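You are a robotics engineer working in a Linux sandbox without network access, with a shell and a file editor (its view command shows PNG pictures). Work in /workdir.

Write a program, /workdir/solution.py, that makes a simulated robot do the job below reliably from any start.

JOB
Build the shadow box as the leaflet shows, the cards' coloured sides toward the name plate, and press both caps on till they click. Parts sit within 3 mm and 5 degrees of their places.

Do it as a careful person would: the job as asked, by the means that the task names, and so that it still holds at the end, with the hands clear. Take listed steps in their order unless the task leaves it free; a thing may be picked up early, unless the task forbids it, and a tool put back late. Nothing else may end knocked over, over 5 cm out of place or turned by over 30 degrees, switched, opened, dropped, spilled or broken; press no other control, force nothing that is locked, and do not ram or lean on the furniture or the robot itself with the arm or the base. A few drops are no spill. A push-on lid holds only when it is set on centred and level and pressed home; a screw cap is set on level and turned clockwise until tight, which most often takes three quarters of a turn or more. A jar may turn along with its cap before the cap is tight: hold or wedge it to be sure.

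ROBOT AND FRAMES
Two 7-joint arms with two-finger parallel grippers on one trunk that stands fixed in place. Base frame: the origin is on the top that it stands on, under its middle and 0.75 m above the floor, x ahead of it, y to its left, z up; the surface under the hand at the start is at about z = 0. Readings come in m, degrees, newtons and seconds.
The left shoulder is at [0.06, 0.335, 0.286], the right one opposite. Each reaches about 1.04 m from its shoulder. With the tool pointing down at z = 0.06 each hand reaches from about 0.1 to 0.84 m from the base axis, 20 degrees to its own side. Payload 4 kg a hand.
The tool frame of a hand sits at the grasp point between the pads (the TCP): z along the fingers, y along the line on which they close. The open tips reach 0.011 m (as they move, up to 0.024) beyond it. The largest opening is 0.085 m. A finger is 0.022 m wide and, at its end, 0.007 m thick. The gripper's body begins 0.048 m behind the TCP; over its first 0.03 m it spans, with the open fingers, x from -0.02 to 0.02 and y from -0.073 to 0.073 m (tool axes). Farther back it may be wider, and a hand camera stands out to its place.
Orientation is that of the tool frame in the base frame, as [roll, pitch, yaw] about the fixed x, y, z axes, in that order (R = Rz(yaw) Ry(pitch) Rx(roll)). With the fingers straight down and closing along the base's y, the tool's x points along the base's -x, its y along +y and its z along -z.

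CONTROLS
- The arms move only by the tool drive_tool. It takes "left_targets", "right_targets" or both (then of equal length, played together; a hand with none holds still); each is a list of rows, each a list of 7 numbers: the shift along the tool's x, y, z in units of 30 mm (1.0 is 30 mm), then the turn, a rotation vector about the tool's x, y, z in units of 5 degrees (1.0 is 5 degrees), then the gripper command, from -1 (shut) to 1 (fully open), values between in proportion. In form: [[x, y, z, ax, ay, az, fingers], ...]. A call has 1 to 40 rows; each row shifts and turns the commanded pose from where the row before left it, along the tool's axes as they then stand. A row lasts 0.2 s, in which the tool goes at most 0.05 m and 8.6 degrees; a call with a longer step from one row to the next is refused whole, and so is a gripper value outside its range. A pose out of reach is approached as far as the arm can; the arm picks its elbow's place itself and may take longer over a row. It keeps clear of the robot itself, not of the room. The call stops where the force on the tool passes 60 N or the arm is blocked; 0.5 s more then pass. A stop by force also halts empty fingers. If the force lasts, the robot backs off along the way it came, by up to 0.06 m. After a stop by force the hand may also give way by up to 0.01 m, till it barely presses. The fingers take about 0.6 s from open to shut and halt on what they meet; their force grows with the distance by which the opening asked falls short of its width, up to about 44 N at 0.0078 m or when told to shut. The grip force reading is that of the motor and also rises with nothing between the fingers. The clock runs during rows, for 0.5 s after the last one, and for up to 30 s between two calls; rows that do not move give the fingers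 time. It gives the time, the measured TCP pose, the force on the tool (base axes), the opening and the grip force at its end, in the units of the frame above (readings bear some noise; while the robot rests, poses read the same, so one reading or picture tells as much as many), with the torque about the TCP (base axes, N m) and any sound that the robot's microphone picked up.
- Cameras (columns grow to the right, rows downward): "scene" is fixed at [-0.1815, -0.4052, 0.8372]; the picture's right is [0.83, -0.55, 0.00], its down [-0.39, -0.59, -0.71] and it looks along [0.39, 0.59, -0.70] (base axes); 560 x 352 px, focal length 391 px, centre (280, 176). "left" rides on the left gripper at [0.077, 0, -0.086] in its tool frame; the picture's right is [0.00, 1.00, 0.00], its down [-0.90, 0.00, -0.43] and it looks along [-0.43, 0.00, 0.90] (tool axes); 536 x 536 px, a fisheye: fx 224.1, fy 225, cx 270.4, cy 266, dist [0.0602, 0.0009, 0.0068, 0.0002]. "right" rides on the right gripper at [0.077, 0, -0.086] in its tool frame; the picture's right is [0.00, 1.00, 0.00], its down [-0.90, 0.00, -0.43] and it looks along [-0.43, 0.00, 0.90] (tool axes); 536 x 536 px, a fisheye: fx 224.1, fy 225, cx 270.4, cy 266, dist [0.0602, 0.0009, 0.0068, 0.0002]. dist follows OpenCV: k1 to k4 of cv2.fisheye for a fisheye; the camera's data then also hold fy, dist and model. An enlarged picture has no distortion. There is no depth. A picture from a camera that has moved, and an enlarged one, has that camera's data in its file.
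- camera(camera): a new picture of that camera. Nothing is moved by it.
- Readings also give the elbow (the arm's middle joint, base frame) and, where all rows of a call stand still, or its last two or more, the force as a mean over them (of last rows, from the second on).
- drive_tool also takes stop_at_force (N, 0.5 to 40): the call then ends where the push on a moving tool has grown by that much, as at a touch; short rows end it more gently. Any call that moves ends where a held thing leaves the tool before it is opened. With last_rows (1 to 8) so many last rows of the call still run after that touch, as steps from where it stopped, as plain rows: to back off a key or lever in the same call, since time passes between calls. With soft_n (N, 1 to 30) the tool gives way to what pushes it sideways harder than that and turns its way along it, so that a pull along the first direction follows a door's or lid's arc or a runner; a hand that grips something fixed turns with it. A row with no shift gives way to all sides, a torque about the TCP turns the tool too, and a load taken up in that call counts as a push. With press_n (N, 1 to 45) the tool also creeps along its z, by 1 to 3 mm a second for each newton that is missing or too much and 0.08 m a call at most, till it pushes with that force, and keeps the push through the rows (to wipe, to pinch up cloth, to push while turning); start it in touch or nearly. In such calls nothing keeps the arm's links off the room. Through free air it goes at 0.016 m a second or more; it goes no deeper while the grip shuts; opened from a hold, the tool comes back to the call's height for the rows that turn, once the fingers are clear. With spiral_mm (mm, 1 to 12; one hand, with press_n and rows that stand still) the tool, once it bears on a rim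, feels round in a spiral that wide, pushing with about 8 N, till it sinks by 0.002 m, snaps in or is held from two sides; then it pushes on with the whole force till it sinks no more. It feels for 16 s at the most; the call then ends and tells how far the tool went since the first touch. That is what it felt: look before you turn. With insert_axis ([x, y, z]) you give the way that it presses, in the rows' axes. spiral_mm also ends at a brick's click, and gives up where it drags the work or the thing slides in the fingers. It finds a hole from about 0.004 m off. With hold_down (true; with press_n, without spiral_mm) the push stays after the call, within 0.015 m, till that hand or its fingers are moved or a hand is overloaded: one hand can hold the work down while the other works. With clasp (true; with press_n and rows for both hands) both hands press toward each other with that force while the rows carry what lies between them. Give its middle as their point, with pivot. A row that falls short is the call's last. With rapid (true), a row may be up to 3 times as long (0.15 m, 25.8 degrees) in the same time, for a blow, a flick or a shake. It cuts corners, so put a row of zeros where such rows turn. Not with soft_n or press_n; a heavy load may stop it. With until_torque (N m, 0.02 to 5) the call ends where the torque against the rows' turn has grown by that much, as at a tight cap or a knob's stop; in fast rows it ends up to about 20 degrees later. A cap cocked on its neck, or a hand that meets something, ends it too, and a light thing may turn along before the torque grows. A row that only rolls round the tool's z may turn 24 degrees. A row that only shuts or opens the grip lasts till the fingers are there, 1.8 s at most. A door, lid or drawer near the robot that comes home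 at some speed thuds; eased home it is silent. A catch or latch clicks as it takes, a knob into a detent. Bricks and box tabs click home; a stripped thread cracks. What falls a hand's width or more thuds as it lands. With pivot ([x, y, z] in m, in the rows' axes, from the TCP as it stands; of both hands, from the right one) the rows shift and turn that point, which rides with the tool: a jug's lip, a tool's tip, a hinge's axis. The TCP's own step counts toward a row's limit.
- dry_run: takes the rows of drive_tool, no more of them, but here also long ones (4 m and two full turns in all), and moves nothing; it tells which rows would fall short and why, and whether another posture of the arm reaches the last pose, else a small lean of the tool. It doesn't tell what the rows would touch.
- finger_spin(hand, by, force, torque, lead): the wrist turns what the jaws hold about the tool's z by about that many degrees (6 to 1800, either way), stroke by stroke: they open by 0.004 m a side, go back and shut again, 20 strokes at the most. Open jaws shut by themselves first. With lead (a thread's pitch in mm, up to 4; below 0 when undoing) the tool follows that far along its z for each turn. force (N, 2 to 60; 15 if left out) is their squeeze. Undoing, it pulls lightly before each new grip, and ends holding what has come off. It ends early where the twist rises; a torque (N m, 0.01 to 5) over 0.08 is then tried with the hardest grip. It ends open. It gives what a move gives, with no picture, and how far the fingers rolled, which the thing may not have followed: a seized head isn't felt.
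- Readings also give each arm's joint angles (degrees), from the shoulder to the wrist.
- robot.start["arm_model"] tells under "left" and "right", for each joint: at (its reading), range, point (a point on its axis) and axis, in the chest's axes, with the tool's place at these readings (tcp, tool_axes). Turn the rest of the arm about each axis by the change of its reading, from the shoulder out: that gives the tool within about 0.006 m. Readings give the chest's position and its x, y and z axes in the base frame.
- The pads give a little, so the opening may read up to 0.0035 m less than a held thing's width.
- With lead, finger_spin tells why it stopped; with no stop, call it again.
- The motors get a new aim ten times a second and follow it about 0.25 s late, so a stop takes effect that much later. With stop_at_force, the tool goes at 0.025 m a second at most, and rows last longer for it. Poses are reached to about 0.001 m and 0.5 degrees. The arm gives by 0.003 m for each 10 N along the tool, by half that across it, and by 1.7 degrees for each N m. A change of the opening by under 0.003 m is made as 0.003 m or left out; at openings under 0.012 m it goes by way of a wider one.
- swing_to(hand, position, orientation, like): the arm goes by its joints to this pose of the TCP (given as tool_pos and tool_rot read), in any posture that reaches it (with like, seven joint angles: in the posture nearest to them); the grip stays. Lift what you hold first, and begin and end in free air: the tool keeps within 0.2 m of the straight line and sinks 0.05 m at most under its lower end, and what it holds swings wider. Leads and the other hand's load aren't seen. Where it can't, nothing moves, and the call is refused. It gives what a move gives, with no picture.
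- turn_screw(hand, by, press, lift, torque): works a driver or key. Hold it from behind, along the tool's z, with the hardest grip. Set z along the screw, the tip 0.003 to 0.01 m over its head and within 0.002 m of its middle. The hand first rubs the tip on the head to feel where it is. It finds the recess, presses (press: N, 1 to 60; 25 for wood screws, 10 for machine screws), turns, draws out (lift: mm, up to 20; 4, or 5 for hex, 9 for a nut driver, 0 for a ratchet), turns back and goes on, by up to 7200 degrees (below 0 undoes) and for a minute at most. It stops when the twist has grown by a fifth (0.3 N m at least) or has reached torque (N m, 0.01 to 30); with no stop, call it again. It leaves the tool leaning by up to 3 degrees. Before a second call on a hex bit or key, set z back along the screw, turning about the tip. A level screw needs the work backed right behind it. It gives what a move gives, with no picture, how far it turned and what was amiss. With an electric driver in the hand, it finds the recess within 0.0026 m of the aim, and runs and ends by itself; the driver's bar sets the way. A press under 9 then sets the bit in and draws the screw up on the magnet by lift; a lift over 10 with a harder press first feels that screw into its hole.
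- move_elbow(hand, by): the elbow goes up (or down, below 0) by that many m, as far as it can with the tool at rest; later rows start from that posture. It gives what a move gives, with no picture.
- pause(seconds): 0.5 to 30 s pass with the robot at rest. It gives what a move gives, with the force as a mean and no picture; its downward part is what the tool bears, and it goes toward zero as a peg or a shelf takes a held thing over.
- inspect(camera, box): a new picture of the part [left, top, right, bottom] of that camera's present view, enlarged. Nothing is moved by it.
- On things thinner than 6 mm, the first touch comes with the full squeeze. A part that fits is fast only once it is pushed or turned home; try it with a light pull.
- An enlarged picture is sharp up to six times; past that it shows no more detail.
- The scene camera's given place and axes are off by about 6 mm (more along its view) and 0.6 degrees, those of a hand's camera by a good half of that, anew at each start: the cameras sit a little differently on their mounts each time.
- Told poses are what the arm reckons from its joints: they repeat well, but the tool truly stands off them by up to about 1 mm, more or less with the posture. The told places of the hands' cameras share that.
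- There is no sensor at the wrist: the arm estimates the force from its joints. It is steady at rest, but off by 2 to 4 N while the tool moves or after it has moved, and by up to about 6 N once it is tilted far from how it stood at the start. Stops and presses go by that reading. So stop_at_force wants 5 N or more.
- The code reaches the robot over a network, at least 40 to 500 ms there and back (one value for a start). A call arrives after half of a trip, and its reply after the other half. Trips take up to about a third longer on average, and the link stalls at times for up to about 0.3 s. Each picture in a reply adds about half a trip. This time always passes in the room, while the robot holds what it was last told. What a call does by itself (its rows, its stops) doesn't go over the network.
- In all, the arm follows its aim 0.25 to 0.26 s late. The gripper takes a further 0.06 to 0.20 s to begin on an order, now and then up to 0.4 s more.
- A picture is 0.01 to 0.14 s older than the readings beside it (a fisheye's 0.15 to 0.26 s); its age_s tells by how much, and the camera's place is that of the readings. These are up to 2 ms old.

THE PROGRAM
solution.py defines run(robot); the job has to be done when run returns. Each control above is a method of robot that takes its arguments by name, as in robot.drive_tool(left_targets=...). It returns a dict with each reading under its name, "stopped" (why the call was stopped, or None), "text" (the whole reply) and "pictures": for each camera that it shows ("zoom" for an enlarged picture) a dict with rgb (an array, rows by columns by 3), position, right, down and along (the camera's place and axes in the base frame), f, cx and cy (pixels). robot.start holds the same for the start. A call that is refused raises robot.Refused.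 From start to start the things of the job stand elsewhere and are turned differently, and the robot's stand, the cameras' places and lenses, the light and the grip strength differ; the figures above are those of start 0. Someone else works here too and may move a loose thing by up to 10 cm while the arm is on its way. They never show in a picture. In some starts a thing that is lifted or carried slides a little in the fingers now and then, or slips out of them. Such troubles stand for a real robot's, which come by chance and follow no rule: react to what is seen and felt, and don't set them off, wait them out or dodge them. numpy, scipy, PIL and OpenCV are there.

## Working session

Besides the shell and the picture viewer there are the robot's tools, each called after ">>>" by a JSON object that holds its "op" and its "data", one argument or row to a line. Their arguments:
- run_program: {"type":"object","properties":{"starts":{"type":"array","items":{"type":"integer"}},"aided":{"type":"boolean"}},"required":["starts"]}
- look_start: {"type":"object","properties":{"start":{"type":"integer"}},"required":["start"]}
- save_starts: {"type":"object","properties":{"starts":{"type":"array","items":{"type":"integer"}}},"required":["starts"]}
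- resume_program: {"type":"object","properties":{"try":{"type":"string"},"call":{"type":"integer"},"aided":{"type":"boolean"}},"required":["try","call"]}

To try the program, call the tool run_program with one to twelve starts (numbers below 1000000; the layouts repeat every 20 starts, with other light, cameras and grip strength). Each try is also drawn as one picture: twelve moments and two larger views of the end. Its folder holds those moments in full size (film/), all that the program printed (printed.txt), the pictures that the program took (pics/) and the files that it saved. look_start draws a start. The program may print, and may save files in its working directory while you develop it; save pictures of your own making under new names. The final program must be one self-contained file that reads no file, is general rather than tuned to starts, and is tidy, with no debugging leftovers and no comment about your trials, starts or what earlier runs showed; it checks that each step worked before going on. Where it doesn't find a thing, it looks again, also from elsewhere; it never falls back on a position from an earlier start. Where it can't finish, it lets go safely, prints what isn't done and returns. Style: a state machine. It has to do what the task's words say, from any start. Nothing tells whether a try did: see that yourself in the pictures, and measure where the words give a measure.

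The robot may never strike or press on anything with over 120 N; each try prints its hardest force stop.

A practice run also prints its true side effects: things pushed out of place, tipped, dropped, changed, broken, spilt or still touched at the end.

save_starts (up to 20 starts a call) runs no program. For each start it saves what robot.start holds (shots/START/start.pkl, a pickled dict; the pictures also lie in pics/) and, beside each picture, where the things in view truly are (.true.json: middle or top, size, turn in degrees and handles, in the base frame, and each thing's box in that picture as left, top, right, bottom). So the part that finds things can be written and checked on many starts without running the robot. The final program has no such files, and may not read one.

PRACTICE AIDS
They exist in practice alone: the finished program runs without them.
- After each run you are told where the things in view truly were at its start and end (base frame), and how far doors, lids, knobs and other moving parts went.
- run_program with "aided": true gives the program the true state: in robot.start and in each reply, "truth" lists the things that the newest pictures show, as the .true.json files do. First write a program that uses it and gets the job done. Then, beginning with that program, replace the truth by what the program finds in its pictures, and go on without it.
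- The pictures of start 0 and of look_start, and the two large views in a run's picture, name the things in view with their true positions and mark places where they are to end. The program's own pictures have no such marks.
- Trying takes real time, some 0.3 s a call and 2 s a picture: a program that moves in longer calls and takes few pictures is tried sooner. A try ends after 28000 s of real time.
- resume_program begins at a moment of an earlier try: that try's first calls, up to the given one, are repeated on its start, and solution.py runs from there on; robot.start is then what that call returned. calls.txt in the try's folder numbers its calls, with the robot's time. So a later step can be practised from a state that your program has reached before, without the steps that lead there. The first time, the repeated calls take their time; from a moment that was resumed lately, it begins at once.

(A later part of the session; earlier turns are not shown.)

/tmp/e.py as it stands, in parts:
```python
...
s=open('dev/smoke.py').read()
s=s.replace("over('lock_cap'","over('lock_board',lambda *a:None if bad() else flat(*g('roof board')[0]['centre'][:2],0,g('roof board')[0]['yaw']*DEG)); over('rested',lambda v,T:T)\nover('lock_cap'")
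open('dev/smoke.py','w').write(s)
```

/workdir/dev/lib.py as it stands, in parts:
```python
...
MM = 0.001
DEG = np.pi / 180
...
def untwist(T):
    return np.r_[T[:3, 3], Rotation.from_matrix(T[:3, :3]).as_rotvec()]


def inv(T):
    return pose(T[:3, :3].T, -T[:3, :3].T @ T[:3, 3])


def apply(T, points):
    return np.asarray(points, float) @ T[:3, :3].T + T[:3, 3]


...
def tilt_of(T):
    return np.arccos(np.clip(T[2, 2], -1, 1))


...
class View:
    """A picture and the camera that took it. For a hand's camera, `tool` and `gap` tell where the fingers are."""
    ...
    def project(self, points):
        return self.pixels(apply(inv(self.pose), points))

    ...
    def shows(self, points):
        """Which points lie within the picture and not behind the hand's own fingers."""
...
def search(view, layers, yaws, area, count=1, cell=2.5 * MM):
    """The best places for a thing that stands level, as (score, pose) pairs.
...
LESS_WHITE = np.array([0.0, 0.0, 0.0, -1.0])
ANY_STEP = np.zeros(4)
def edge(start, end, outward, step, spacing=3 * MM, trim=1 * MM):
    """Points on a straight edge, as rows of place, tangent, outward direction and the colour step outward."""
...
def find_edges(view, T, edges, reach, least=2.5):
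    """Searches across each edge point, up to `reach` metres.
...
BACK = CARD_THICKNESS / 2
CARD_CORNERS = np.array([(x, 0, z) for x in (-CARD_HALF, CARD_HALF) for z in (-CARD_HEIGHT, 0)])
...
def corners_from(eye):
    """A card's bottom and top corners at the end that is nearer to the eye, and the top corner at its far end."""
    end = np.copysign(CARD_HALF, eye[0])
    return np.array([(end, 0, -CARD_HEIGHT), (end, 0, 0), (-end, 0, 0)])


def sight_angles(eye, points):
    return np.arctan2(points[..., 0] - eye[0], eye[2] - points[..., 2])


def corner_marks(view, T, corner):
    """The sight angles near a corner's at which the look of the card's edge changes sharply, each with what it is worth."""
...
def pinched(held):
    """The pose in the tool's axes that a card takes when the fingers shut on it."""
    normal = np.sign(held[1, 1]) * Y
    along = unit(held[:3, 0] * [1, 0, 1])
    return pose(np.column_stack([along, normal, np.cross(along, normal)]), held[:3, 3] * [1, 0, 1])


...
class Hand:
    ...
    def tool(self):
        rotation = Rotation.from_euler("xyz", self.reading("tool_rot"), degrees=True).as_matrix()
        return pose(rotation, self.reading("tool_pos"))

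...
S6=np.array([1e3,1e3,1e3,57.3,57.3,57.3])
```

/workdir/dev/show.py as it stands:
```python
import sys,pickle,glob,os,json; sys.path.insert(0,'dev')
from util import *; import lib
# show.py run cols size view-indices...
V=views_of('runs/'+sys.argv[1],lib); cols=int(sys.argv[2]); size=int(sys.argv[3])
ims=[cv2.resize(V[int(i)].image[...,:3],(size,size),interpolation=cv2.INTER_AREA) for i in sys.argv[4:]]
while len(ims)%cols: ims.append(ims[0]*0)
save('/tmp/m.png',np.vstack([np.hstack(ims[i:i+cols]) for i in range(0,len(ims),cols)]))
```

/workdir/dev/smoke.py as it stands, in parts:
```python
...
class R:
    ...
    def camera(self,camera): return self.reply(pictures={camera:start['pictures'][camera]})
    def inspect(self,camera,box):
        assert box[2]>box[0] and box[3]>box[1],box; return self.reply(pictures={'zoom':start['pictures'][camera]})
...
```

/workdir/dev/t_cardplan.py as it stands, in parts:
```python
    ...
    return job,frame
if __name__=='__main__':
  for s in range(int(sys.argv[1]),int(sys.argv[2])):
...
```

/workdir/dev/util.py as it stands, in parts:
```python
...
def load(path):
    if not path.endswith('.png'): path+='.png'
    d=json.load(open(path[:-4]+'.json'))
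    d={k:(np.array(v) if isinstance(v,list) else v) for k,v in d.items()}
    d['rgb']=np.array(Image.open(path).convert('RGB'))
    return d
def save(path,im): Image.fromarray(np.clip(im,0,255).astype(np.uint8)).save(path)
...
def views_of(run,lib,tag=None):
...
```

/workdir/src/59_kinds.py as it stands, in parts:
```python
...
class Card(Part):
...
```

View /tmp/m.png

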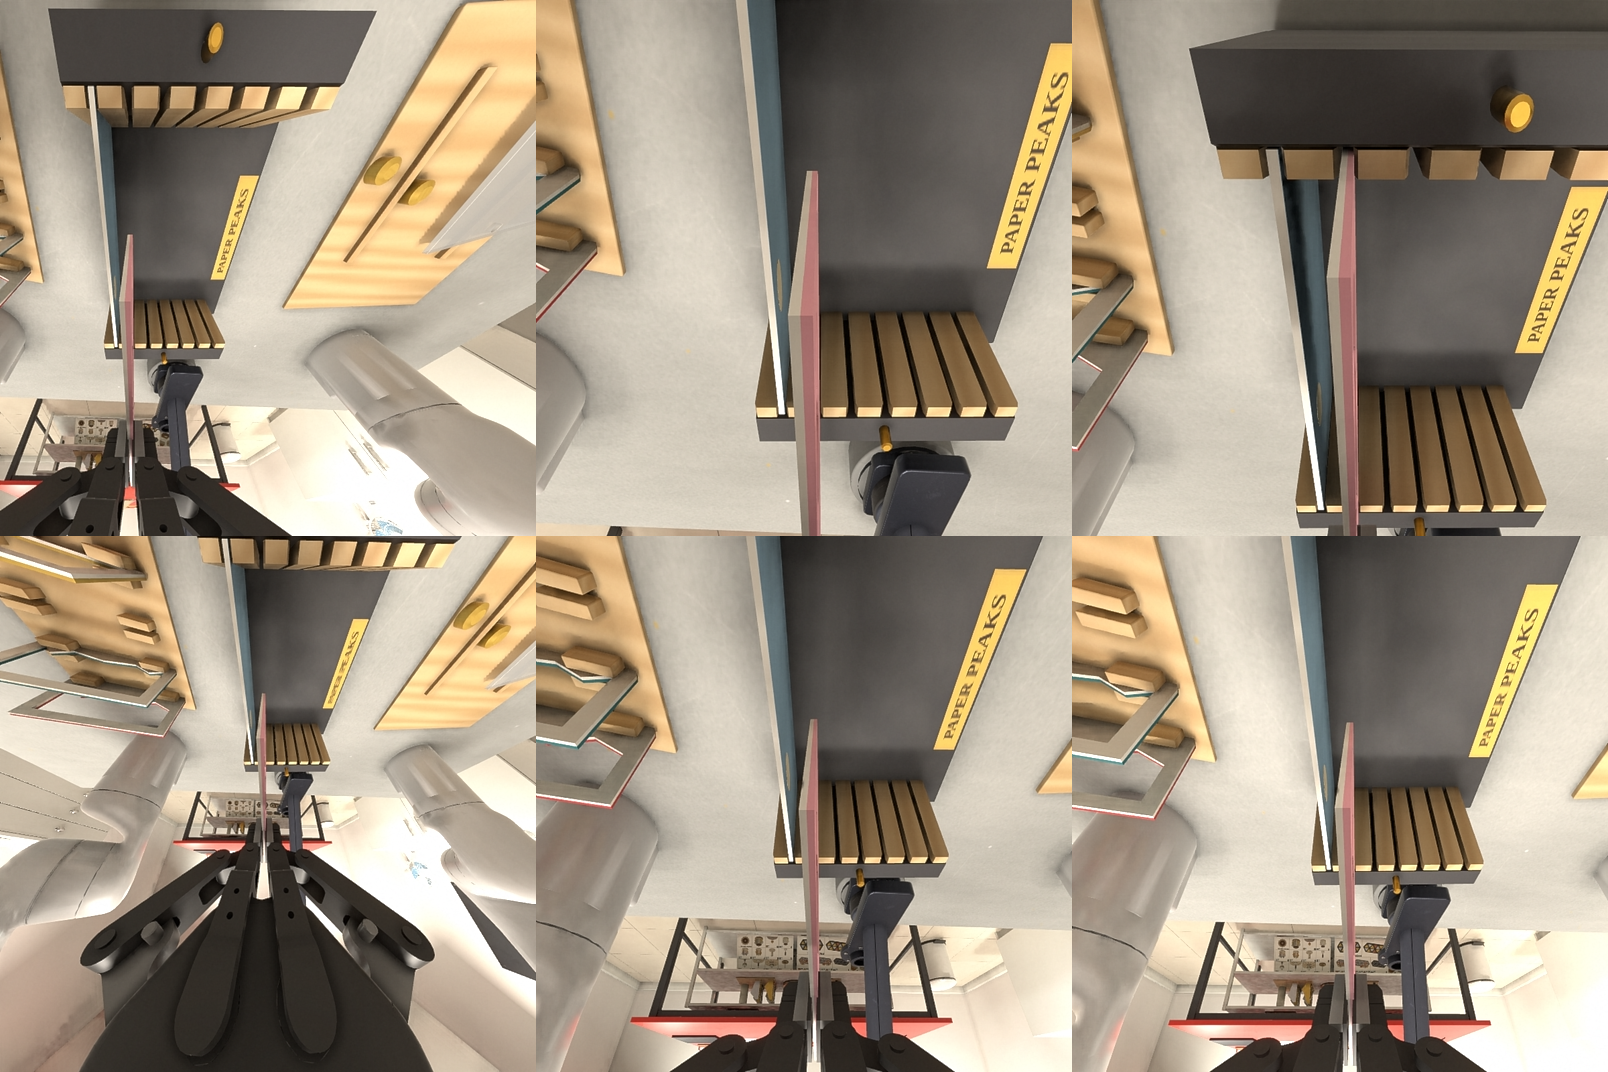

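```bash
cd /workdir && cat dev/t_held.py | head -40; cat > dev/t_held2.py <<'E'
import sys,pickle; sys.path.insert(0,'dev')
from util import *; import lib; from lib import *
np.set_printoptions(suppress=True,linewidth=200,precision=2)
class H:
    def __init__(s,v): s.v=v; s.tool=v.tool; s.eye=v.eye
    def look(s,p=None): return s.v
def replay(v,L=lib):
    p=v.meta['job']['part']; c=L.Card(p['colour']); c.held=p['held']; h=H(v)
    g=v.tool@(L.pinched(c.held) if v.meta['by'][1]=='seen_in' else c.held)
    return g,getattr(c,v.meta['by'][1])(h)
if __name__=='__main__':
    ims=[]; lib.note=print
    for spec in sys.argv[1:]:
        run,idx=spec.split(':'); V=views_of('runs/'+run,lib)
        for i in map(int,idx.split(',')):
            v=V[i]; g,held=replay(v); eye=apply(inv(g),v.eye); print(run,i,'eye',eye*1e3)
            for c in corners_from(eye)[:2]:
                print('   marks',[(round((a-sight_angles(eye,c))*np.linalg.norm(c-eye)*1e3,1),round(w,1)) for a,w in corner_marks(v,g,c)])
            im=cv2.resize(v.image[...,:3],None,fx=2,fy=2,interpolation=cv2.INTER_CUBIC).clip(0,255).astype(np.uint8).copy()
            for T,col,s in((g,(255,0,0),1),(v.tool@held if held is not None else g,(0,255,0),-1)):
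                for c in corners_from(eye):
                    p=(v.project(apply(T,[c+s*2*MM*Y,c+s*5*MM*Y]))*2+.5).astype(int); cv2.line(im,tuple(map(int,p[0])),tuple(map(int,p[1])),col,1)
            x=int(np.clip(v.project(apply(g,corners_from(eye)[1]))[0]*2,130,940)); ims.append(im[:,x-130:x+130])
    save('/tmp/m.png',np.hstack(ims))
E
python dev/t_held2.py 021_start49:28,31 021_start61:28,30,32 021_start71:48,50
```

```text
import sys; sys.path.insert(0,'dev'); sys.path.insert(0,'.')
from util import *; from solution import *; import solution
ims=[]
for s in range(6):
  V=views_of(f'runs/011_start{s}',solution,'insert_card')
  for v in V[1::4]:
    j=v.meta['job']; C0=v.tool@pinched(j['held']); e=np.sign(j['held'][0,0]); n=CARD_NAMES[j['inserted']]
    t=time.time(); C,sh=fit_held_card(v,C0,n); d=untwist(inv(C0)@C)*S6
    print(s,j['inserted'],v.meta['side'][0],e,d,round(sh,2),'bottom',((apply(inv(C0)@C,CARD_CORNERS[::2])-CARD_CORNERS[::2])*1e3).ravel(),'eye',round(apply(inv(C),v.eye)[1]*1e3,1))
    pts=np.array([(e*.08,y,z) for y in (-.0015,.0015) for z in (0,-.11)])
    im=v.image[...,:3].clip(0,255).astype(np.uint8).copy(); P=v.project(apply(C,pts))
    for p,d in zip(P,(1,1,-1,-1)):
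        d=np.sign(p[0]-P[:,0].mean()); cv2.line(im,(int(p[0]+4*d),int(round(p[1]))),(int(p[0]+16*d),int(round(p[1]))),(0,255,0),1)
    c=int(P[:,0].mean()); im=im[:,c-57:c+57].copy(); cv2.putText(im,f"{s}.{j['inserted']}",(2,14),0,0.5,(0,255,0)); ims.append(im)
while len(ims)%14: ims.append(ims[0]*0)
save('/tmp/m.png',np.vstack([np.hstack(ims[i:i+14]) for i in range(0,len(ims),14)]))
card held [-0.15  0.47  8.85 -0.28  1.86 -0.16] [ True  True] 0.8756476683937824 bottom [-3.54 -0.26  6.28]
021_start49 28 eye [104.5   -2.62  38.7 ]
   marks [(np.float64(-4.6), np.float32(3.2)), (np.float64(-11.5), np.float32(1.4))]
   marks [(np.float64(-2.9), np.float32(3.2)), (np.float64(-3.9), np.float32(3.2)), (np.float64(6.0), np.float32(3.2)), (np.float64(-6.5), np.float32(3.2))]
card held [ 0.   -0.58 -0.23  0.26  0.22 -0.25] [False  True] 0.45689655172413796 bottom [-0.39 -0.47 -0.54]
021_start49 31 eye [108.96  -2.62  13.22]
   marks [(np.float64(-14.5), np.float32(3.2)), (np.float64(18.6), np.float32(1.4)), (np.float64(-22.7), np.float32(1.1))]
   marks [(np.float64(0.5), np.float32(3.2)), (np.float64(-1.0), np.float32(3.2)), (np.float64(1.5), np.float32(3.2)), (np.float64(-2.3), np.float32(3.2))]
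card held [-0.01  0.07  0.79 -0.05 -3.07  0.08] [ True  True] 1.0 bottom [5.43 0.06 3.7 ]
021_start61 28 eye [105.67   0.78  89.42]
   marks [(np.float64(4.9), np.float32(3.2)), (np.float64(-7.2), np.float32(1.4)), (np.float64(11.8), np.float32(1.2))]
   marks [(np.float64(-1.5), np.float32(3.2)), (np.float64(16.4), np.float32(3.2)), (np.float64(10.8), np.float32(2.4)), (np.float64(-5.4), np.float32(1.5))]
card held [-0.    0.09  0.09 -0.05  0.25  0.04] [ True  True] 1.0 bottom [-0.45  0.04 -0.13]
021_start61 30 eye [110.69   0.78  84.36]
   marks [(np.float64(-0.4), np.float32(3.2)), (np.float64(15.1), np.float32(1.2))]
   marks [(np.float64(0.1), np.float32(3.2)), (np.float64(17.1), np.float32(3.2)), (np.float64(11.2), np.float32(2.0)), (np.float64(6.3), np.float32(1.5))]
card held [-0.01  0.07  0.43 -0.06 -1.37  0.06] [ True  True] 1.0 bottom [2.44 0.02 1.69]
021_start61 32 eye [110.3    0.78  84.63]
   marks [(np.float64(2.2), np.float32(3.2)), (np.float64(-13.6), np.float32(1.9))]
   marks [(np.float64(-0.7), np.float32(3.2)), (np.float64(18.0), np.float32(3.2)), (np.float64(10.8), np.float32(2.6)), (np.float64(-2.2), np.float32(1.1))]
card held [-0.01 -0.22 -0.47  0.22  0.98 -0.05] [ True  True] 0.9220183486238532 bottom [-1.77  0.2   0.15]
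021_start71 48 eye [-160.52   -4.29   42.58]
   marks [(np.float64(-1.5), np.float32(3.2))]
   marks [(np.float64(0.2), np.float32(3.2)), (np.float64(6.6), np.float32(2.8)), (np.float64(10.5), np.float32(2.6)), (np.float64(-2.2), np.float32(1.2))]
card held [-0.03 -0.28 -1.39  0.42  3.49 -0.16] [ True  True] 0.9094827586206896 bottom [-6.23  0.57  0.98]
021_start71 50 eye [-161.35   -4.29   41.06]
   marks [(np.float64(-5.3), np.float32(2.7))]
   marks [(np.float64(0.9), np.float32(2.7)), (np.float64(6.0), np.float32(2.9)), (np.float64(10.4), np.float32(2.5)), (np.float64(8.6), np.float32(1.7))]
```

View /tmp/m.png

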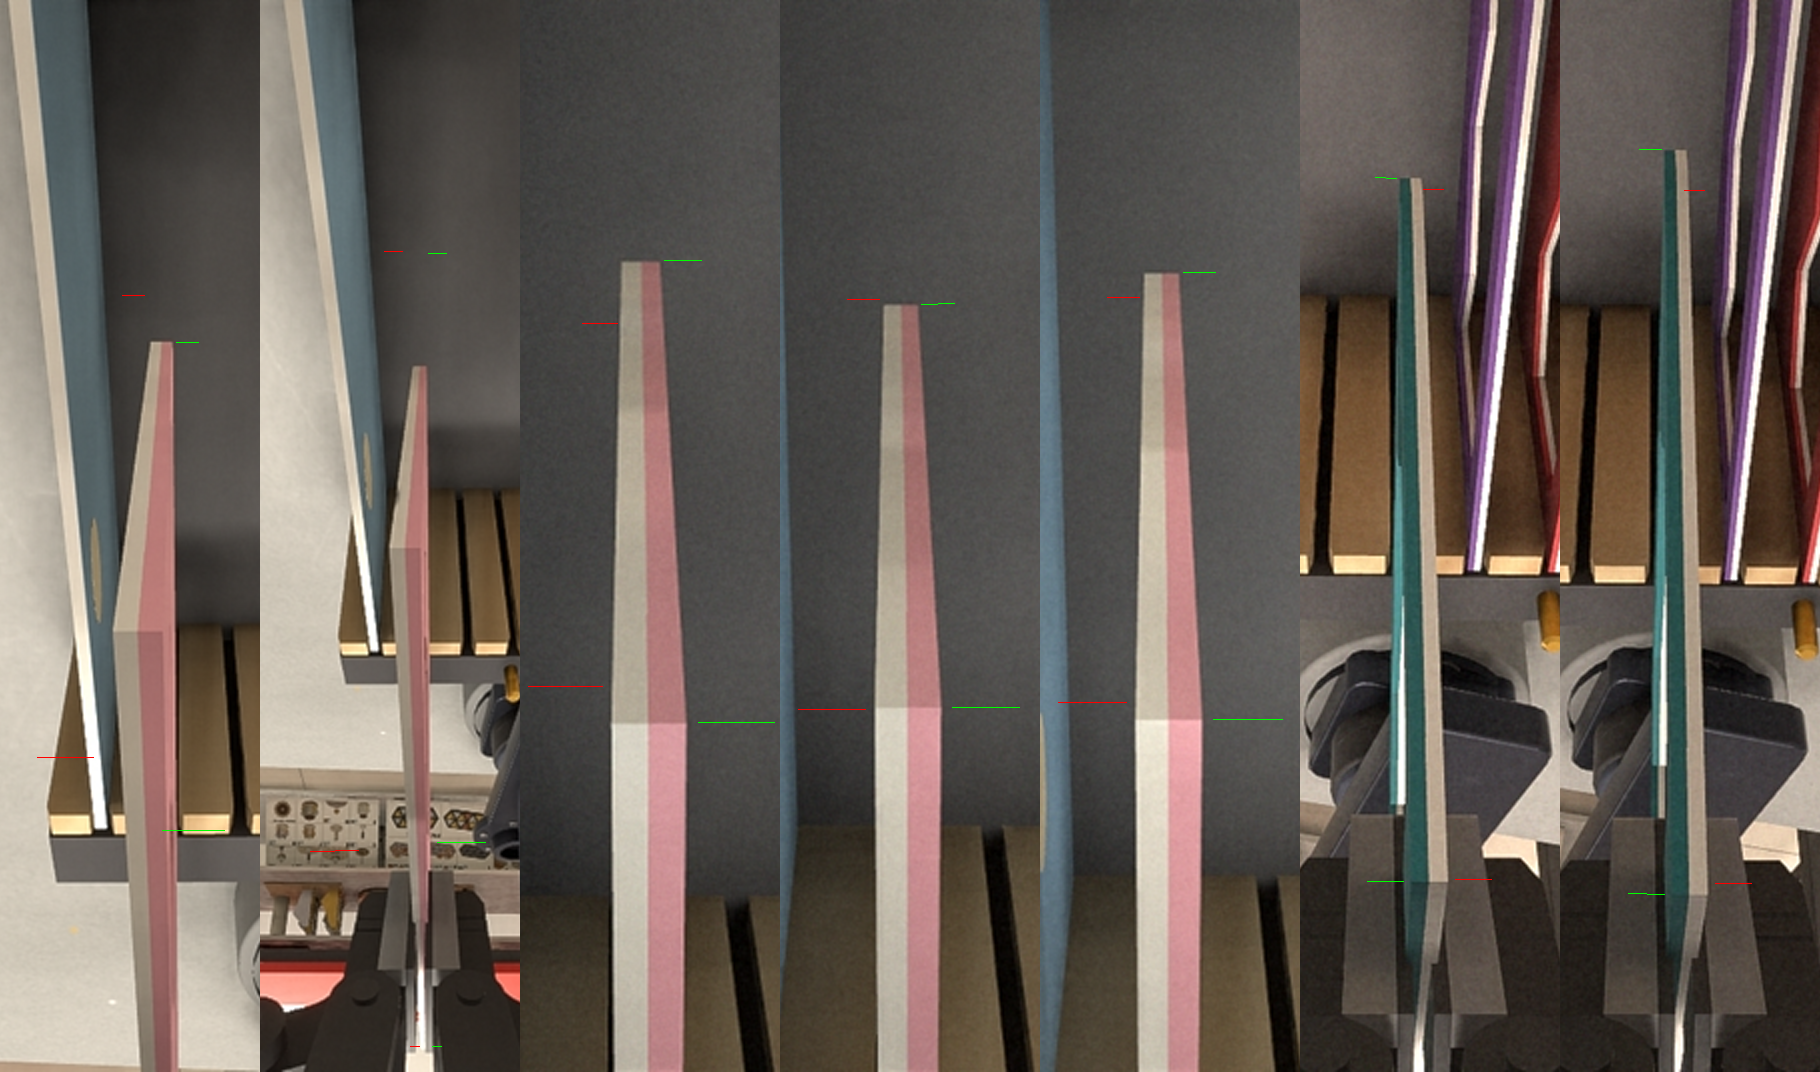

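```bash
cd /workdir && cat > dev/t_heldstat.py <<'E'
import sys,re,glob,numpy as np
np.set_printoptions(suppress=True,linewidth=200,precision=2)
for pat in sys.argv[1:]:
    A=[];B=[]
    for f in sorted(glob.glob(f'runs/{pat}*/log.txt')):
        st=None; first=False
        for l in open(f):
            if l.startswith('pick '): first=True; name=l.split()[1]
            if l.startswith('    make_plans'): m=re.search(r'array\(\[(.*?)\]',l); grip=np.array(m.group(1).replace(',',' ').split(),float) if m else None
            if l.startswith(('line_up','insert_card')): st=l.split()[0]
            if l.startswith('card held'):
                v=np.array(re.search(r'\[(.*?)\]',l).group(1).split(),float)
                lean=max(abs(grip[3]),abs(grip[4])); 
                if st=='line_up' and first:
                    A.append(np.r_[v,lean]); first=False
                    if abs(v[2])>1.5 or abs(v[4])>1.5: print('  ',f[5:-8],name,v,'lean',round(lean),'x',grip[0])
                elif st=='insert_card': B.append(v)
    A=np.array(A);B=np.array(B)
    print(pat,len(A),'median',np.median(A,0),'mad',1.48*np.median(abs(A-np.median(A,0)),0))
    print('   lowered',np.median(B,0),'mad',1.48*np.median(abs(B-np.median(B,0)),0))
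E
python dev/t_heldstat.py 019 020 021; grep -n "" runs/021_start61/calls.txt | sed -n 95,125p | cut -c1-150
```

```text
   019_start21 orange [ 0.01  0.22  0.14  0.02 -2.18  0.05] lean 0 x 28.0
   019_start27 pink [ 0.01 -0.13  1.32  0.05  1.78  0.02] lean 0 x -28.0
   019_start28 red [-0.09  0.62  1.71 -0.22  0.71 -0.24] lean 19 x 4.2
   019_start33 pink [-0.11  0.07  2.18  0.03  0.49  0.04] lean 0 x 28.0
   019_start33 purple [-0.05  0.1   1.69  0.03 -0.72 -0.02] lean 0 x 28.0
   019_start33 teal [-0.11 -0.17  2.52  0.1   0.87  0.12] lean 27 x -2.65
   019_start33 gold [ 0.01 -0.01 -0.07  0.   -2.24  0.1 ] lean 0 x 28.0
   019_start36 pink [-0.13  0.29  2.69  0.02  0.81  0.09] lean 19 x 4.2
   019_start36 red [-0.07  0.33  1.6  -0.05  0.83  0.12] lean 27 x -2.65
   019_start37 blue [ 0.02 -0.04  1.05  0.06 -2.94  0.02] lean 0 x 28.0
   019_start37 red [ 0.02  0.02 -0.88  0.01 -2.1  -0.01] lean 0 x 28.0
   019_start37 purple [-0.   -0.01  1.03  0.02 -1.79 -0.02] lean 0 x 28.0
   019_start37 gold [ 0.02  0.02 -0.39  0.02 -2.68 -0.02] lean 0 x 28.0
   019_start39 pink [-0.41  0.02 -5.78 -0.01 -2.54  0.01] lean 42 x 2.65
   019_start39 purple [ 0.07 -0.09 -2.28 -0.05  5.01 -0.01] lean 0 x -28.0
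019 56 median [-0.01  0.02  0.72  0.02  0.18  0.    0.  ] mad [0.05 0.27 0.79 0.06 0.94 0.07 0.  ]
   lowered [ 0.    0.    0.    0.   -0.01 -0.01] mad [0.   0.06 0.   0.05 0.06 0.04]
   020_start42 orange [-0.11 -0.11  1.99  0.12  0.7   0.11] lean 0 x 28.0
   020_start42 red [-0.07  0.11  1.69 -0.04  1.32  0.01] lean 27 x 14.35
   020_start42 teal [-0.1  -0.16  2.28  0.04  1.45  0.11] lean 27 x 14.35
   020_start44 gold [-0.01 -0.44 -0.37  0.09  2.94 -0.13] lean 0 x -28.0
   020_start49 purple [ 0.01  0.03 -0.21  0.08 -1.8  -0.02] lean 0 x 28.0
   020_start49 teal [-0.06 -0.14  1.64  0.07  1.64  0.04] lean 27 x 47.35
   020_start51 red [ 0.05 -0.13  0.92  0.2  -1.59 -0.12] lean 42 x -47.35
   020_start52 teal [ 0.35  0.06 -4.96  0.02  2.6   0.01] lean 27 x -2.65
   020_start58 blue [-0.   -0.49  0.57  0.08  1.82 -0.31] lean 0 x -28.0
   020_start58 red [ 0.08 -0.41  1.74  0.12 -1.51 -0.29] lean 16 x -49.24
   020_start58 gold [ 0.09  0.51 -3.25 -0.1  -0.64 -0.31] lean 10 x 14.24
020 81 median [-0.01  0.01  0.66  0.02  0.47  0.02  0.  ] mad [0.04 0.18 0.75 0.06 0.8  0.12 0.  ]
   lowered [ 0.    0.    0.   -0.01  0.01  0.  ] mad [0.   0.1  0.01 0.09 0.18 0.06]
   021_start49 pink [-0.15  0.47  8.85 -0.28  1.86 -0.16] lean 27 x -2.65
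   021_start50 red [-0.01  0.08  0.54 -0.03  1.58 -0.2 ] lean 19 x 54.2
   021_start50 purple [ 0.07  0.29  1.56 -0.14 -0.52  0.22] lean 0 x -28.0
   021_start50 teal [ 0.05 -0.1  -2.07 -0.03  0.3   0.02] lean 27 x -2.65
   021_start60 red [ 0.03 -0.18  1.69  0.13 -1.25 -0.11] lean 42 x -14.35
   021_start61 pink [-0.01  0.07  0.79 -0.05 -3.07  0.08] lean 0 x 28.0
   021_start62 pink [-0.04 -0.04  1.67 -0.02  1.1  -0.01] lean 27 x -2.65
   021_start62 teal [-0.06  0.05  2.74  0.01  1.81 -0.12] lean 27 x 14.35
   021_start63 red [-0.04  0.02  1.58  0.04  1.21  0.2 ] lean 10 x 31.24
   021_start63 gold [-0.08 -0.09  2.58  0.07  0.35  0.26] lean 10 x 14.24
   021_start67 gold [-0.01 -0.38 -0.06  0.09  1.86 -0.3 ] lean 0 x -28.0
   021_start71 orange [ 0.1  -0.38  2.63  0.11 -0.36 -0.29] lean 0 x -28.0
   021_start71 red [ 0.02 -0.2   1.01  0.11 -1.67 -0.09] lean 42 x -47.35
   021_start73 pink [-0.01  0.17  0.48 -0.05 -2.29  0.08] lean 0 x 28.0
   021_start73 teal [-0.04  0.12  1.53 -0.13  0.85  0.06] lean 27 x -2.65
   021_start79 blue [ 0.07  0.01  1.8  -0.01 -0.82  0.09] lean 0 x -28.0
   021_start79 red [ 0.02  0.05  0.99 -0.08 -1.62  0.04] lean 42 x -47.35
   021_start79 teal [ 0.04  0.13  1.57 -0.02 -1.36  0.13] lean 42 x 2.65
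021 75 median [ 0.    0.01  0.77 -0.02  0.3   0.01  0.  ] mad [0.04 0.25 0.68 0.1  1.14 0.15 0.  ]
   lowered [ 0.    0.    0.    0.01 -0.05  0.  ] mad [0.   0.09 0.01 0.07 0.21 0.07]
95:95 180.4 s drive_tool
96:96 181.6 s drive_tool
97:97 183.6 s drive_tool
98:98 184.9 s pause
99:99 185.3 s inspect
100:100 190.1 s drive_tool
101:101 192.1 s drive_tool
102:102 193.6 s drive_tool
103:103 195.6 s drive_tool
104:104 197.0 s pause
105:105 197.4 s inspect
106:106 199.6 s drive_tool
107:107 202.9 s swing_to
108:108 203.3 s dry_run
109:109 205.3 s drive_tool
110:110 205.7 s dry_run
111:111 207.3 s drive_tool
112:112 208.6 s pause
113:113 208.9 s inspect
114:114 210.6 s drive_tool
115:115 213.2 s drive_tool
116:116 215.2 s drive_tool
117:117 216.6 s drive_tool
118:118 218.2 s drive_tool
119:119 220.5 s drive_tool
120:120 221.8 s pause
121:121 222.2 s inspect
122:122 223.8 s pause
123:123 224.1 s inspect
124:124 225.8 s drive_tool
125:125 227.3 s drive_tool
```

```bash
cd /workdir && cp solution.py /tmp/sol021.py && cat > solution.py <<'E'
def run(robot):
    for k in ('left_tool_pos','left_tool_rot','left_finger_gap'): print(k, robot.start[k])
    r=robot.camera(camera='left')
    for t in r['truth']:
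        if 'pink' in t['name'] or 'frame' in t['name']: print(t)
    robot.camera(camera='right'); robot.camera(camera='scene')
    robot.inspect(camera='left',box=[200,300,340,440])
E
python - <<'E'
import sys; sys.path.insert(0,'dev')
from t_held2 import *
V=views_of('runs/021_start61',lib)
for i in (28,30,32):
    v=V[i]; g,h=replay(v)
    for T in (g,v.tool@h): print(i,apply(T,(0,0,-.055))*1e3,round(tilt_of(T)/DEG,1),apply(T,CARD_CORNERS)[:,2]*1e3)
E
```

```text
28 [242.59   8.38 217.56] 0.5 [162.87 272.87 162.24 272.24]
28 [243.53   5.96 216.88] 2.9 [157.99 267.84 165.92 275.78]
30 [245.29   2.48 216.92] 0.3 [162.14 272.14 161.7  271.7 ]
30 [245.25   2.68 217.13] 0.5 [162.7  272.69 161.57 271.57]
32 [249.05  -3.73 216.13] 0.4 [160.58 270.58 161.68 271.68]
32 [249.46  -4.8  215.9 ] 1.8 [158.46 268.4  163.39 273.34]
```

>>> {"op": "resume_program", "data": {
  "try": "021_start61",
  "call": 123,
  "aided": true
}}

```text
start 61: the program ran to its end; ended at 226 s after 4 calls; force stops 0; side effects: shadow pink is still touched; picture: runs/022_start61/film.png
truly, at the start (base frame, m): shadow box frame middle [0.216, -0.051, 0.071], turned -68.0 degrees; blue sky card middle [0.438, 0.208, 0.063], turned -86.0 degrees; pink ridge card middle [0.295, 0.198, 0.063], turned -86.0 degrees; orange ridge card middle [0.367, 0.203, 0.063], turned -86.0 degrees; red ridge card middle [0.223, 0.193, 0.063], turned -86.0 degrees; purple ridge card middle [0.403, 0.205, 0.063], turned -86.0 degrees; teal ridge card middle [0.259, 0.196, 0.063], turned -86.0 degrees; gold window card middle [0.331, 0.201, 0.063], turned -86.0 degrees; frosted roof middle [0.364, -0.404, 0.025], turned 91.0 degrees; gold pin cap middle [0.36, -0.219, 0.018], turned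 12.0 degrees; gold pin cap middle [0.408, -0.236, 0.018], turned 146.0 degrees; card stand middle [0.331, 0.201, 0.015], turned -86.0 degrees; shadow box leaflet middle [0.583, -0.115, 0.133], turned -91.0 degrees; roof board middle [0.323, -0.322, 0.008], turned -86.0 degrees; teal t-shirt middle [0.325, 0.481, 0.032], its own corners (two of the hem, then the upper outer ends) [[0.404, 0.485, 0.001], [0.332, 0.477, 0.001], [0.276, 0.579, 0.001], [0.38, 0.404, 0.001]], the middle of its top edge [0.241, 0.504, 0.005], 20% lying open
truly, at the end (base frame, m): shadow box frame middle [0.216, -0.051, 0.071], turned -68.0 degrees; blue sky card middle [0.279, -0.027, 0.071], turned -68.0 degrees; pink ridge card middle [0.245, 0.005, 0.212], turned -68.0 degrees; orange ridge card middle [0.366, 0.203, 0.063], turned -86.0 degrees; red ridge card middle [0.223, 0.193, 0.063], turned -86.0 degrees; purple ridge card middle [0.402, 0.205, 0.063], turned -86.0 degrees; teal ridge card middle [0.259, 0.196, 0.063], turned -86.0 degrees; gold window card middle [0.33, 0.201, 0.063], turned -86.0 degrees; frosted roof middle [0.364, -0.404, 0.025], turned 91.0 degrees; gold pin cap middle [0.36, -0.219, 0.018], turned 12.0 degrees; gold pin cap middle [0.408, -0.236, 0.018], turned 146.0 degrees; card stand middle [0.33, 0.201, 0.015], turned -86.0 degrees; shadow box leaflet middle [0.583, -0.115, 0.133], turned -91.0 degrees; roof board middle [0.323, -0.322, 0.008], turned -86.0 degrees
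left_tool_pos [0.2539, -0.0181, 0.2736]
left_tool_rot [179.5, 0.4, -68.4]
left_finger_gap 0.0029
{'name': 'shadow box frame', 'centre': [0.216, -0.051, 0.071], 'size': [0.196, 0.166, 0.142], 'yaw': -68.0, 'tilt': 0, 'foot_top_z': [0.0, 0.143]}
{'name': 'pink ridge card', 'centre': [0.245, 0.005, 0.212], 'size': [0.16, 0.003, 0.11], 'yaw': -68.0, 'tilt': 4, 'foot_top_z': [0.152, 0.273]}
```

```bash
cd /workdir && cp /tmp/sol021.py solution.py
cat > dev/mkheld.py <<'E'
import sys,pickle,glob; sys.path.insert(0,'dev')
from util import *; import lib
out=[]
for run in sorted(sum((glob.glob('runs/'+p+'*') for p in sys.argv[1:]),[])):
    try: V=views_of(run,lib)
    except Exception as e: print(run,'skip'); continue
    first=False
    for i,v in enumerate(V):
        by=v.meta.get('by')
        if by and by[0]=='trace' and by[1]=='seen_near': first=True
        if by and by[0]=='measure':
            out.append(dict(run=run[5:],i=i,file=v.file,meta=v.meta,first=first)); first=False
pickle.dump(out,open('/tmp/held.pkl','wb')); print(len(out))
E
python dev/mkheld.py 020 021
cat > dev/t_width.py <<'E'
import sys,pickle; sys.path.insert(0,'dev')
from t_held2 import *
D=pickle.load(open('/tmp/held.pkl','rb'))
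def view(d):
    m=d['meta']; v=lib.View(load(d['file']),m['pose'],m['tool'],m['gap']); v.meta=m; return v
if __name__=='__main__':
  R=[]
  for d in D:
    if not d['first']: continue
    v=view(d); g,h=replay(v)
    if h is None: continue
    T=v.tool@h; eye=apply(inv(T),v.eye); b,n,f=corners_from(eye); name=d['meta']['job']['part']['colour']
    row=[]
    for a,c in((n+(b-n)*.02,n+(b-n)*.3),(n+(b-n)*.6,n+(b-n)*.98),(n+(f-n)*.01,n+(f-n)*.15)):
        w=[]
        for s in(-1,1,0):
            E=edge(a+s*BACK*Y,c+s*BACK*Y,(s or -1)*Y,ANY_STEP if s else LESS_WHITE,1*MM,0)
            found,normal,scale,good=find_edges(v,T,E,0.4*MM)
            good&=v.shows(apply(T,E[:,:3]))
            m=np.sum((found-v.project(apply(T,E[:,:3])))*normal,-1)*scale
            w.append(np.median(m[good])*1e3 if good.sum()>5 else np.nan)
        row.append(w[0]+w[1])
    dz=untwist(inv(g)@T)*S6
    R.append(np.r_[row,eye*1e3]); print(d['run'][4:],d['i'],name[:3],'eye',(eye*1e3).round(1),'dw',np.array(row),'z %.1f sw %.1f'%(dz[2],dz[4]))
  R=np.array(R); print(np.nanmedian(R,0),1.48*np.nanmedian(abs(R-np.nanmedian(R,0)),0))
E
python dev/t_width.py > /tmp/w.txt; grep -E "start(61|60|71|52|58)" /tmp/w.txt; tail -1 /tmp/w.txt
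```

```text
runs/020_start50 skip
316
start52 23 blu eye [-107.2    2.   104. ] dw [0.31 0.24 0.16] z 1.0 sw -0.6
start52 28 pin eye [105.3   1.3  49.8] dw [0.1  0.23 0.08] z 0.9 sw 0.7
start52 33 ora eye [107.3  -1.9 103.8] dw [0.29 0.25 0.3 ] z 0.0 sw -0.0
start52 38 red eye [154.6   1.3  51.9] dw [0.05 0.15 0.07] z 1.0 sw 1.5
start52 43 pur eye [107.3  -1.9 103.5] dw [0.29 0.12 0.29] z 1.1 sw 0.6
start52 48 tea eye [102.4   1.3  59.9] dw [0.11 0.2  0.11] z -5.8 sw 2.5
start52 53 gol eye [105.4   1.3  66. ] dw [0.09 0.19 0.07] z 0.7 sw 0.6
start58 23 blu eye [-109.6   -1.8   94.1] dw [0.29 0.22 0.23] z -0.2 sw 1.8
start58 28 pin eye [-106.2   -2.    82. ] dw [0.32 0.28 0.33] z 0.9 sw -0.5
start58 33 ora eye [106.1   1.9  97.4] dw [0.28 0.27 0.27] z 0.7 sw 0.5
start58 38 red eye [-138.9   -1.9   83.9] dw [0.26 0.2  0.1 ] z 2.9 sw -1.5
start58 43 pur eye [105.9   1.9  97.4] dw [0.29 0.22 0.3 ] z -0.2 sw 0.4
start58 48 tea eye [-107.5   -1.6   82.5] dw [0.02 0.16 0.2 ] z -1.3 sw 0.2
start58 53 gol eye [107.3   1.9  84. ] dw [0.29 0.25 0.28] z -3.5 sw -0.6
start60 23 blu eye [-103.4   -4.6   70.9] dw [0.04 0.18 0.04] z 0.9 sw -0.6
start60 28 pin eye [-103.1   -4.6   55.1] dw [ nan 0.25 0.05] z 0.7 sw -0.6
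start60 33 ora eye [-103.4   -4.6   87.1] dw [ nan 0.24 0.11] z -0.2 sw -0.1
start60 40 red eye [-120.2   -4.5   39.7] dw [ 0.06  0.28 -0.02] z 2.0 sw -1.2
start60 45 pur eye [103.4   4.5  86.2] dw [0.07 0.15 0.15] z 0.5 sw 0.5
start60 52 tea eye [-102.9   -4.5   39.4] dw [0.08 0.23 0.06] z 1.0 sw -0.7
start60 57 gol eye [-102.9   -4.5   85.9] dw [0.09 0.16 0.1 ] z 0.6 sw -0.4
start61 23 blu eye [105.1   0.6  91.2] dw [0.13 0.21 0.13] z -0.4 sw 0.5
start61 28 pin eye [110.7   0.5  84.4] dw [-0.02  0.11 -0.03] z -0.7 sw -3.1
start61 37 ora eye [104.6   0.6  89.6] dw [0.08 0.17 0.06] z 0.6 sw 0.6
start61 42 red eye [104.7   0.6  74.3] dw [0.06 0.15 0.04] z 1.5 sw 0.7
start61 47 pur eye [104.5   0.6  90.3] dw [0.06 0.13 0.04] z 1.5 sw 0.7
start61 52 tea eye [104.3   0.6  89.8] dw [0.05 0.13 0.05] z 0.9 sw 0.7
start61 57 gol eye [104.7   0.5  90.4] dw [0.08 0.17 0.06] z 1.3 sw 0.7
start71 23 blu eye [-106.9   -4.1   90.9] dw [0.04 0.14 0.01] z 1.1 sw -0.6
start71 28 pin eye [-108.9   -4.2   43.6] dw [0.09 0.3  0.02] z 1.1 sw -1.0
start71 33 ora eye [-108.    -4.1   88.8] dw [ 0.07  0.3  -0.05] z 2.8 sw -0.4
start71 38 red eye [-158.1   -4.2   45. ] dw [0.31 0.15 0.18] z 2.5 sw -1.7
start71 43 pur eye [-107.2   -4.2   92.4] dw [0.11 0.3  0.37] z -0.1 sw -0.6
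start71 48 tea eye [-161.3   -4.    41.1] dw [0.34 0.09 0.17] z -1.2 sw 1.0
start71 55 gol eye [-109.1   -4.2   42.8] dw [0.09 0.19 0.04] z 1.0 sw -0.8
[  0.09   0.2    0.07 102.79  -0.59  88.5 ] [ 0.04  0.05  0.05  7.56  2.16 10.77]
```

```bash
cd /workdir && python dev/show.py 021_start70 3 500 22 23 29 30 31 32; grep -n -A14 "^reach blue card 188" runs/021_start70/log.txt | cut -c1-220; sed -n 85,112p runs/021_start70/calls.txt | tr '\n' ';'
```

```text
86:reach blue card 188.9
87-    make_plans 6 [('left', array([-28.  ,  -0.  ,  10.  ,  -0.  ,  -0.  , 180.01]), 6, 0, 0.045, np.float64(0.0))]
88-pick blue card 207.2
89-   view 30 left
90-card read [ 0.   -0.21  0.   -0.    0.   -0.03] [0.09 6.6  6.6  6.6  6.6  6.6  6.6 ]
91-card seen [ 0.13 -0.21 -0.33  0.    0.16 -0.03] [ True  True]
92-    drive left {'stop_at_force': 8} None F [-1.4 -1.6 -0.1] gap 0.0221 err [ 0.02 -0.17 -0.3  -0.1   0.14  0.05] 
93-gap 0.0065
94-Traceback (most recent call last):
95-  File "solution.py", line 1477, in run
96-    state = state()
97-  File "solution.py", line 1667, in pick
98-    raise Trouble("the fingers missed it")
99-<run_path>.Trouble: the fingers missed it
100-
85 160.7 s drive_tool;86 162.2 s drive_tool;87 163.8 s drive_tool;88 165.7 s drive_tool;89 167.4 s drive_tool;90 167.8 s dry_run;91 170.1 s drive_tool;92 171.5 s pause;93 171.9 s inspect;94 172.5 s dry_run;95 174.2 s drive_tool;96 175.6 s pause;97 176.0 s inspect;98 177.9 s pause;99 178.3 s inspect;100 180.1 s pause;101 180.5 s inspect;102 182.2 s pause;103 182.6 s inspect;104 184.4 s pause;105 184.8 s inspect;106 186.5 s pause;107 187.0 s inspect;108 188.9 s pause;109 189.3 s inspect;110 191.4 s drive_tool;111 204.6 s swing_to;112 205.1 s dry_run;
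```

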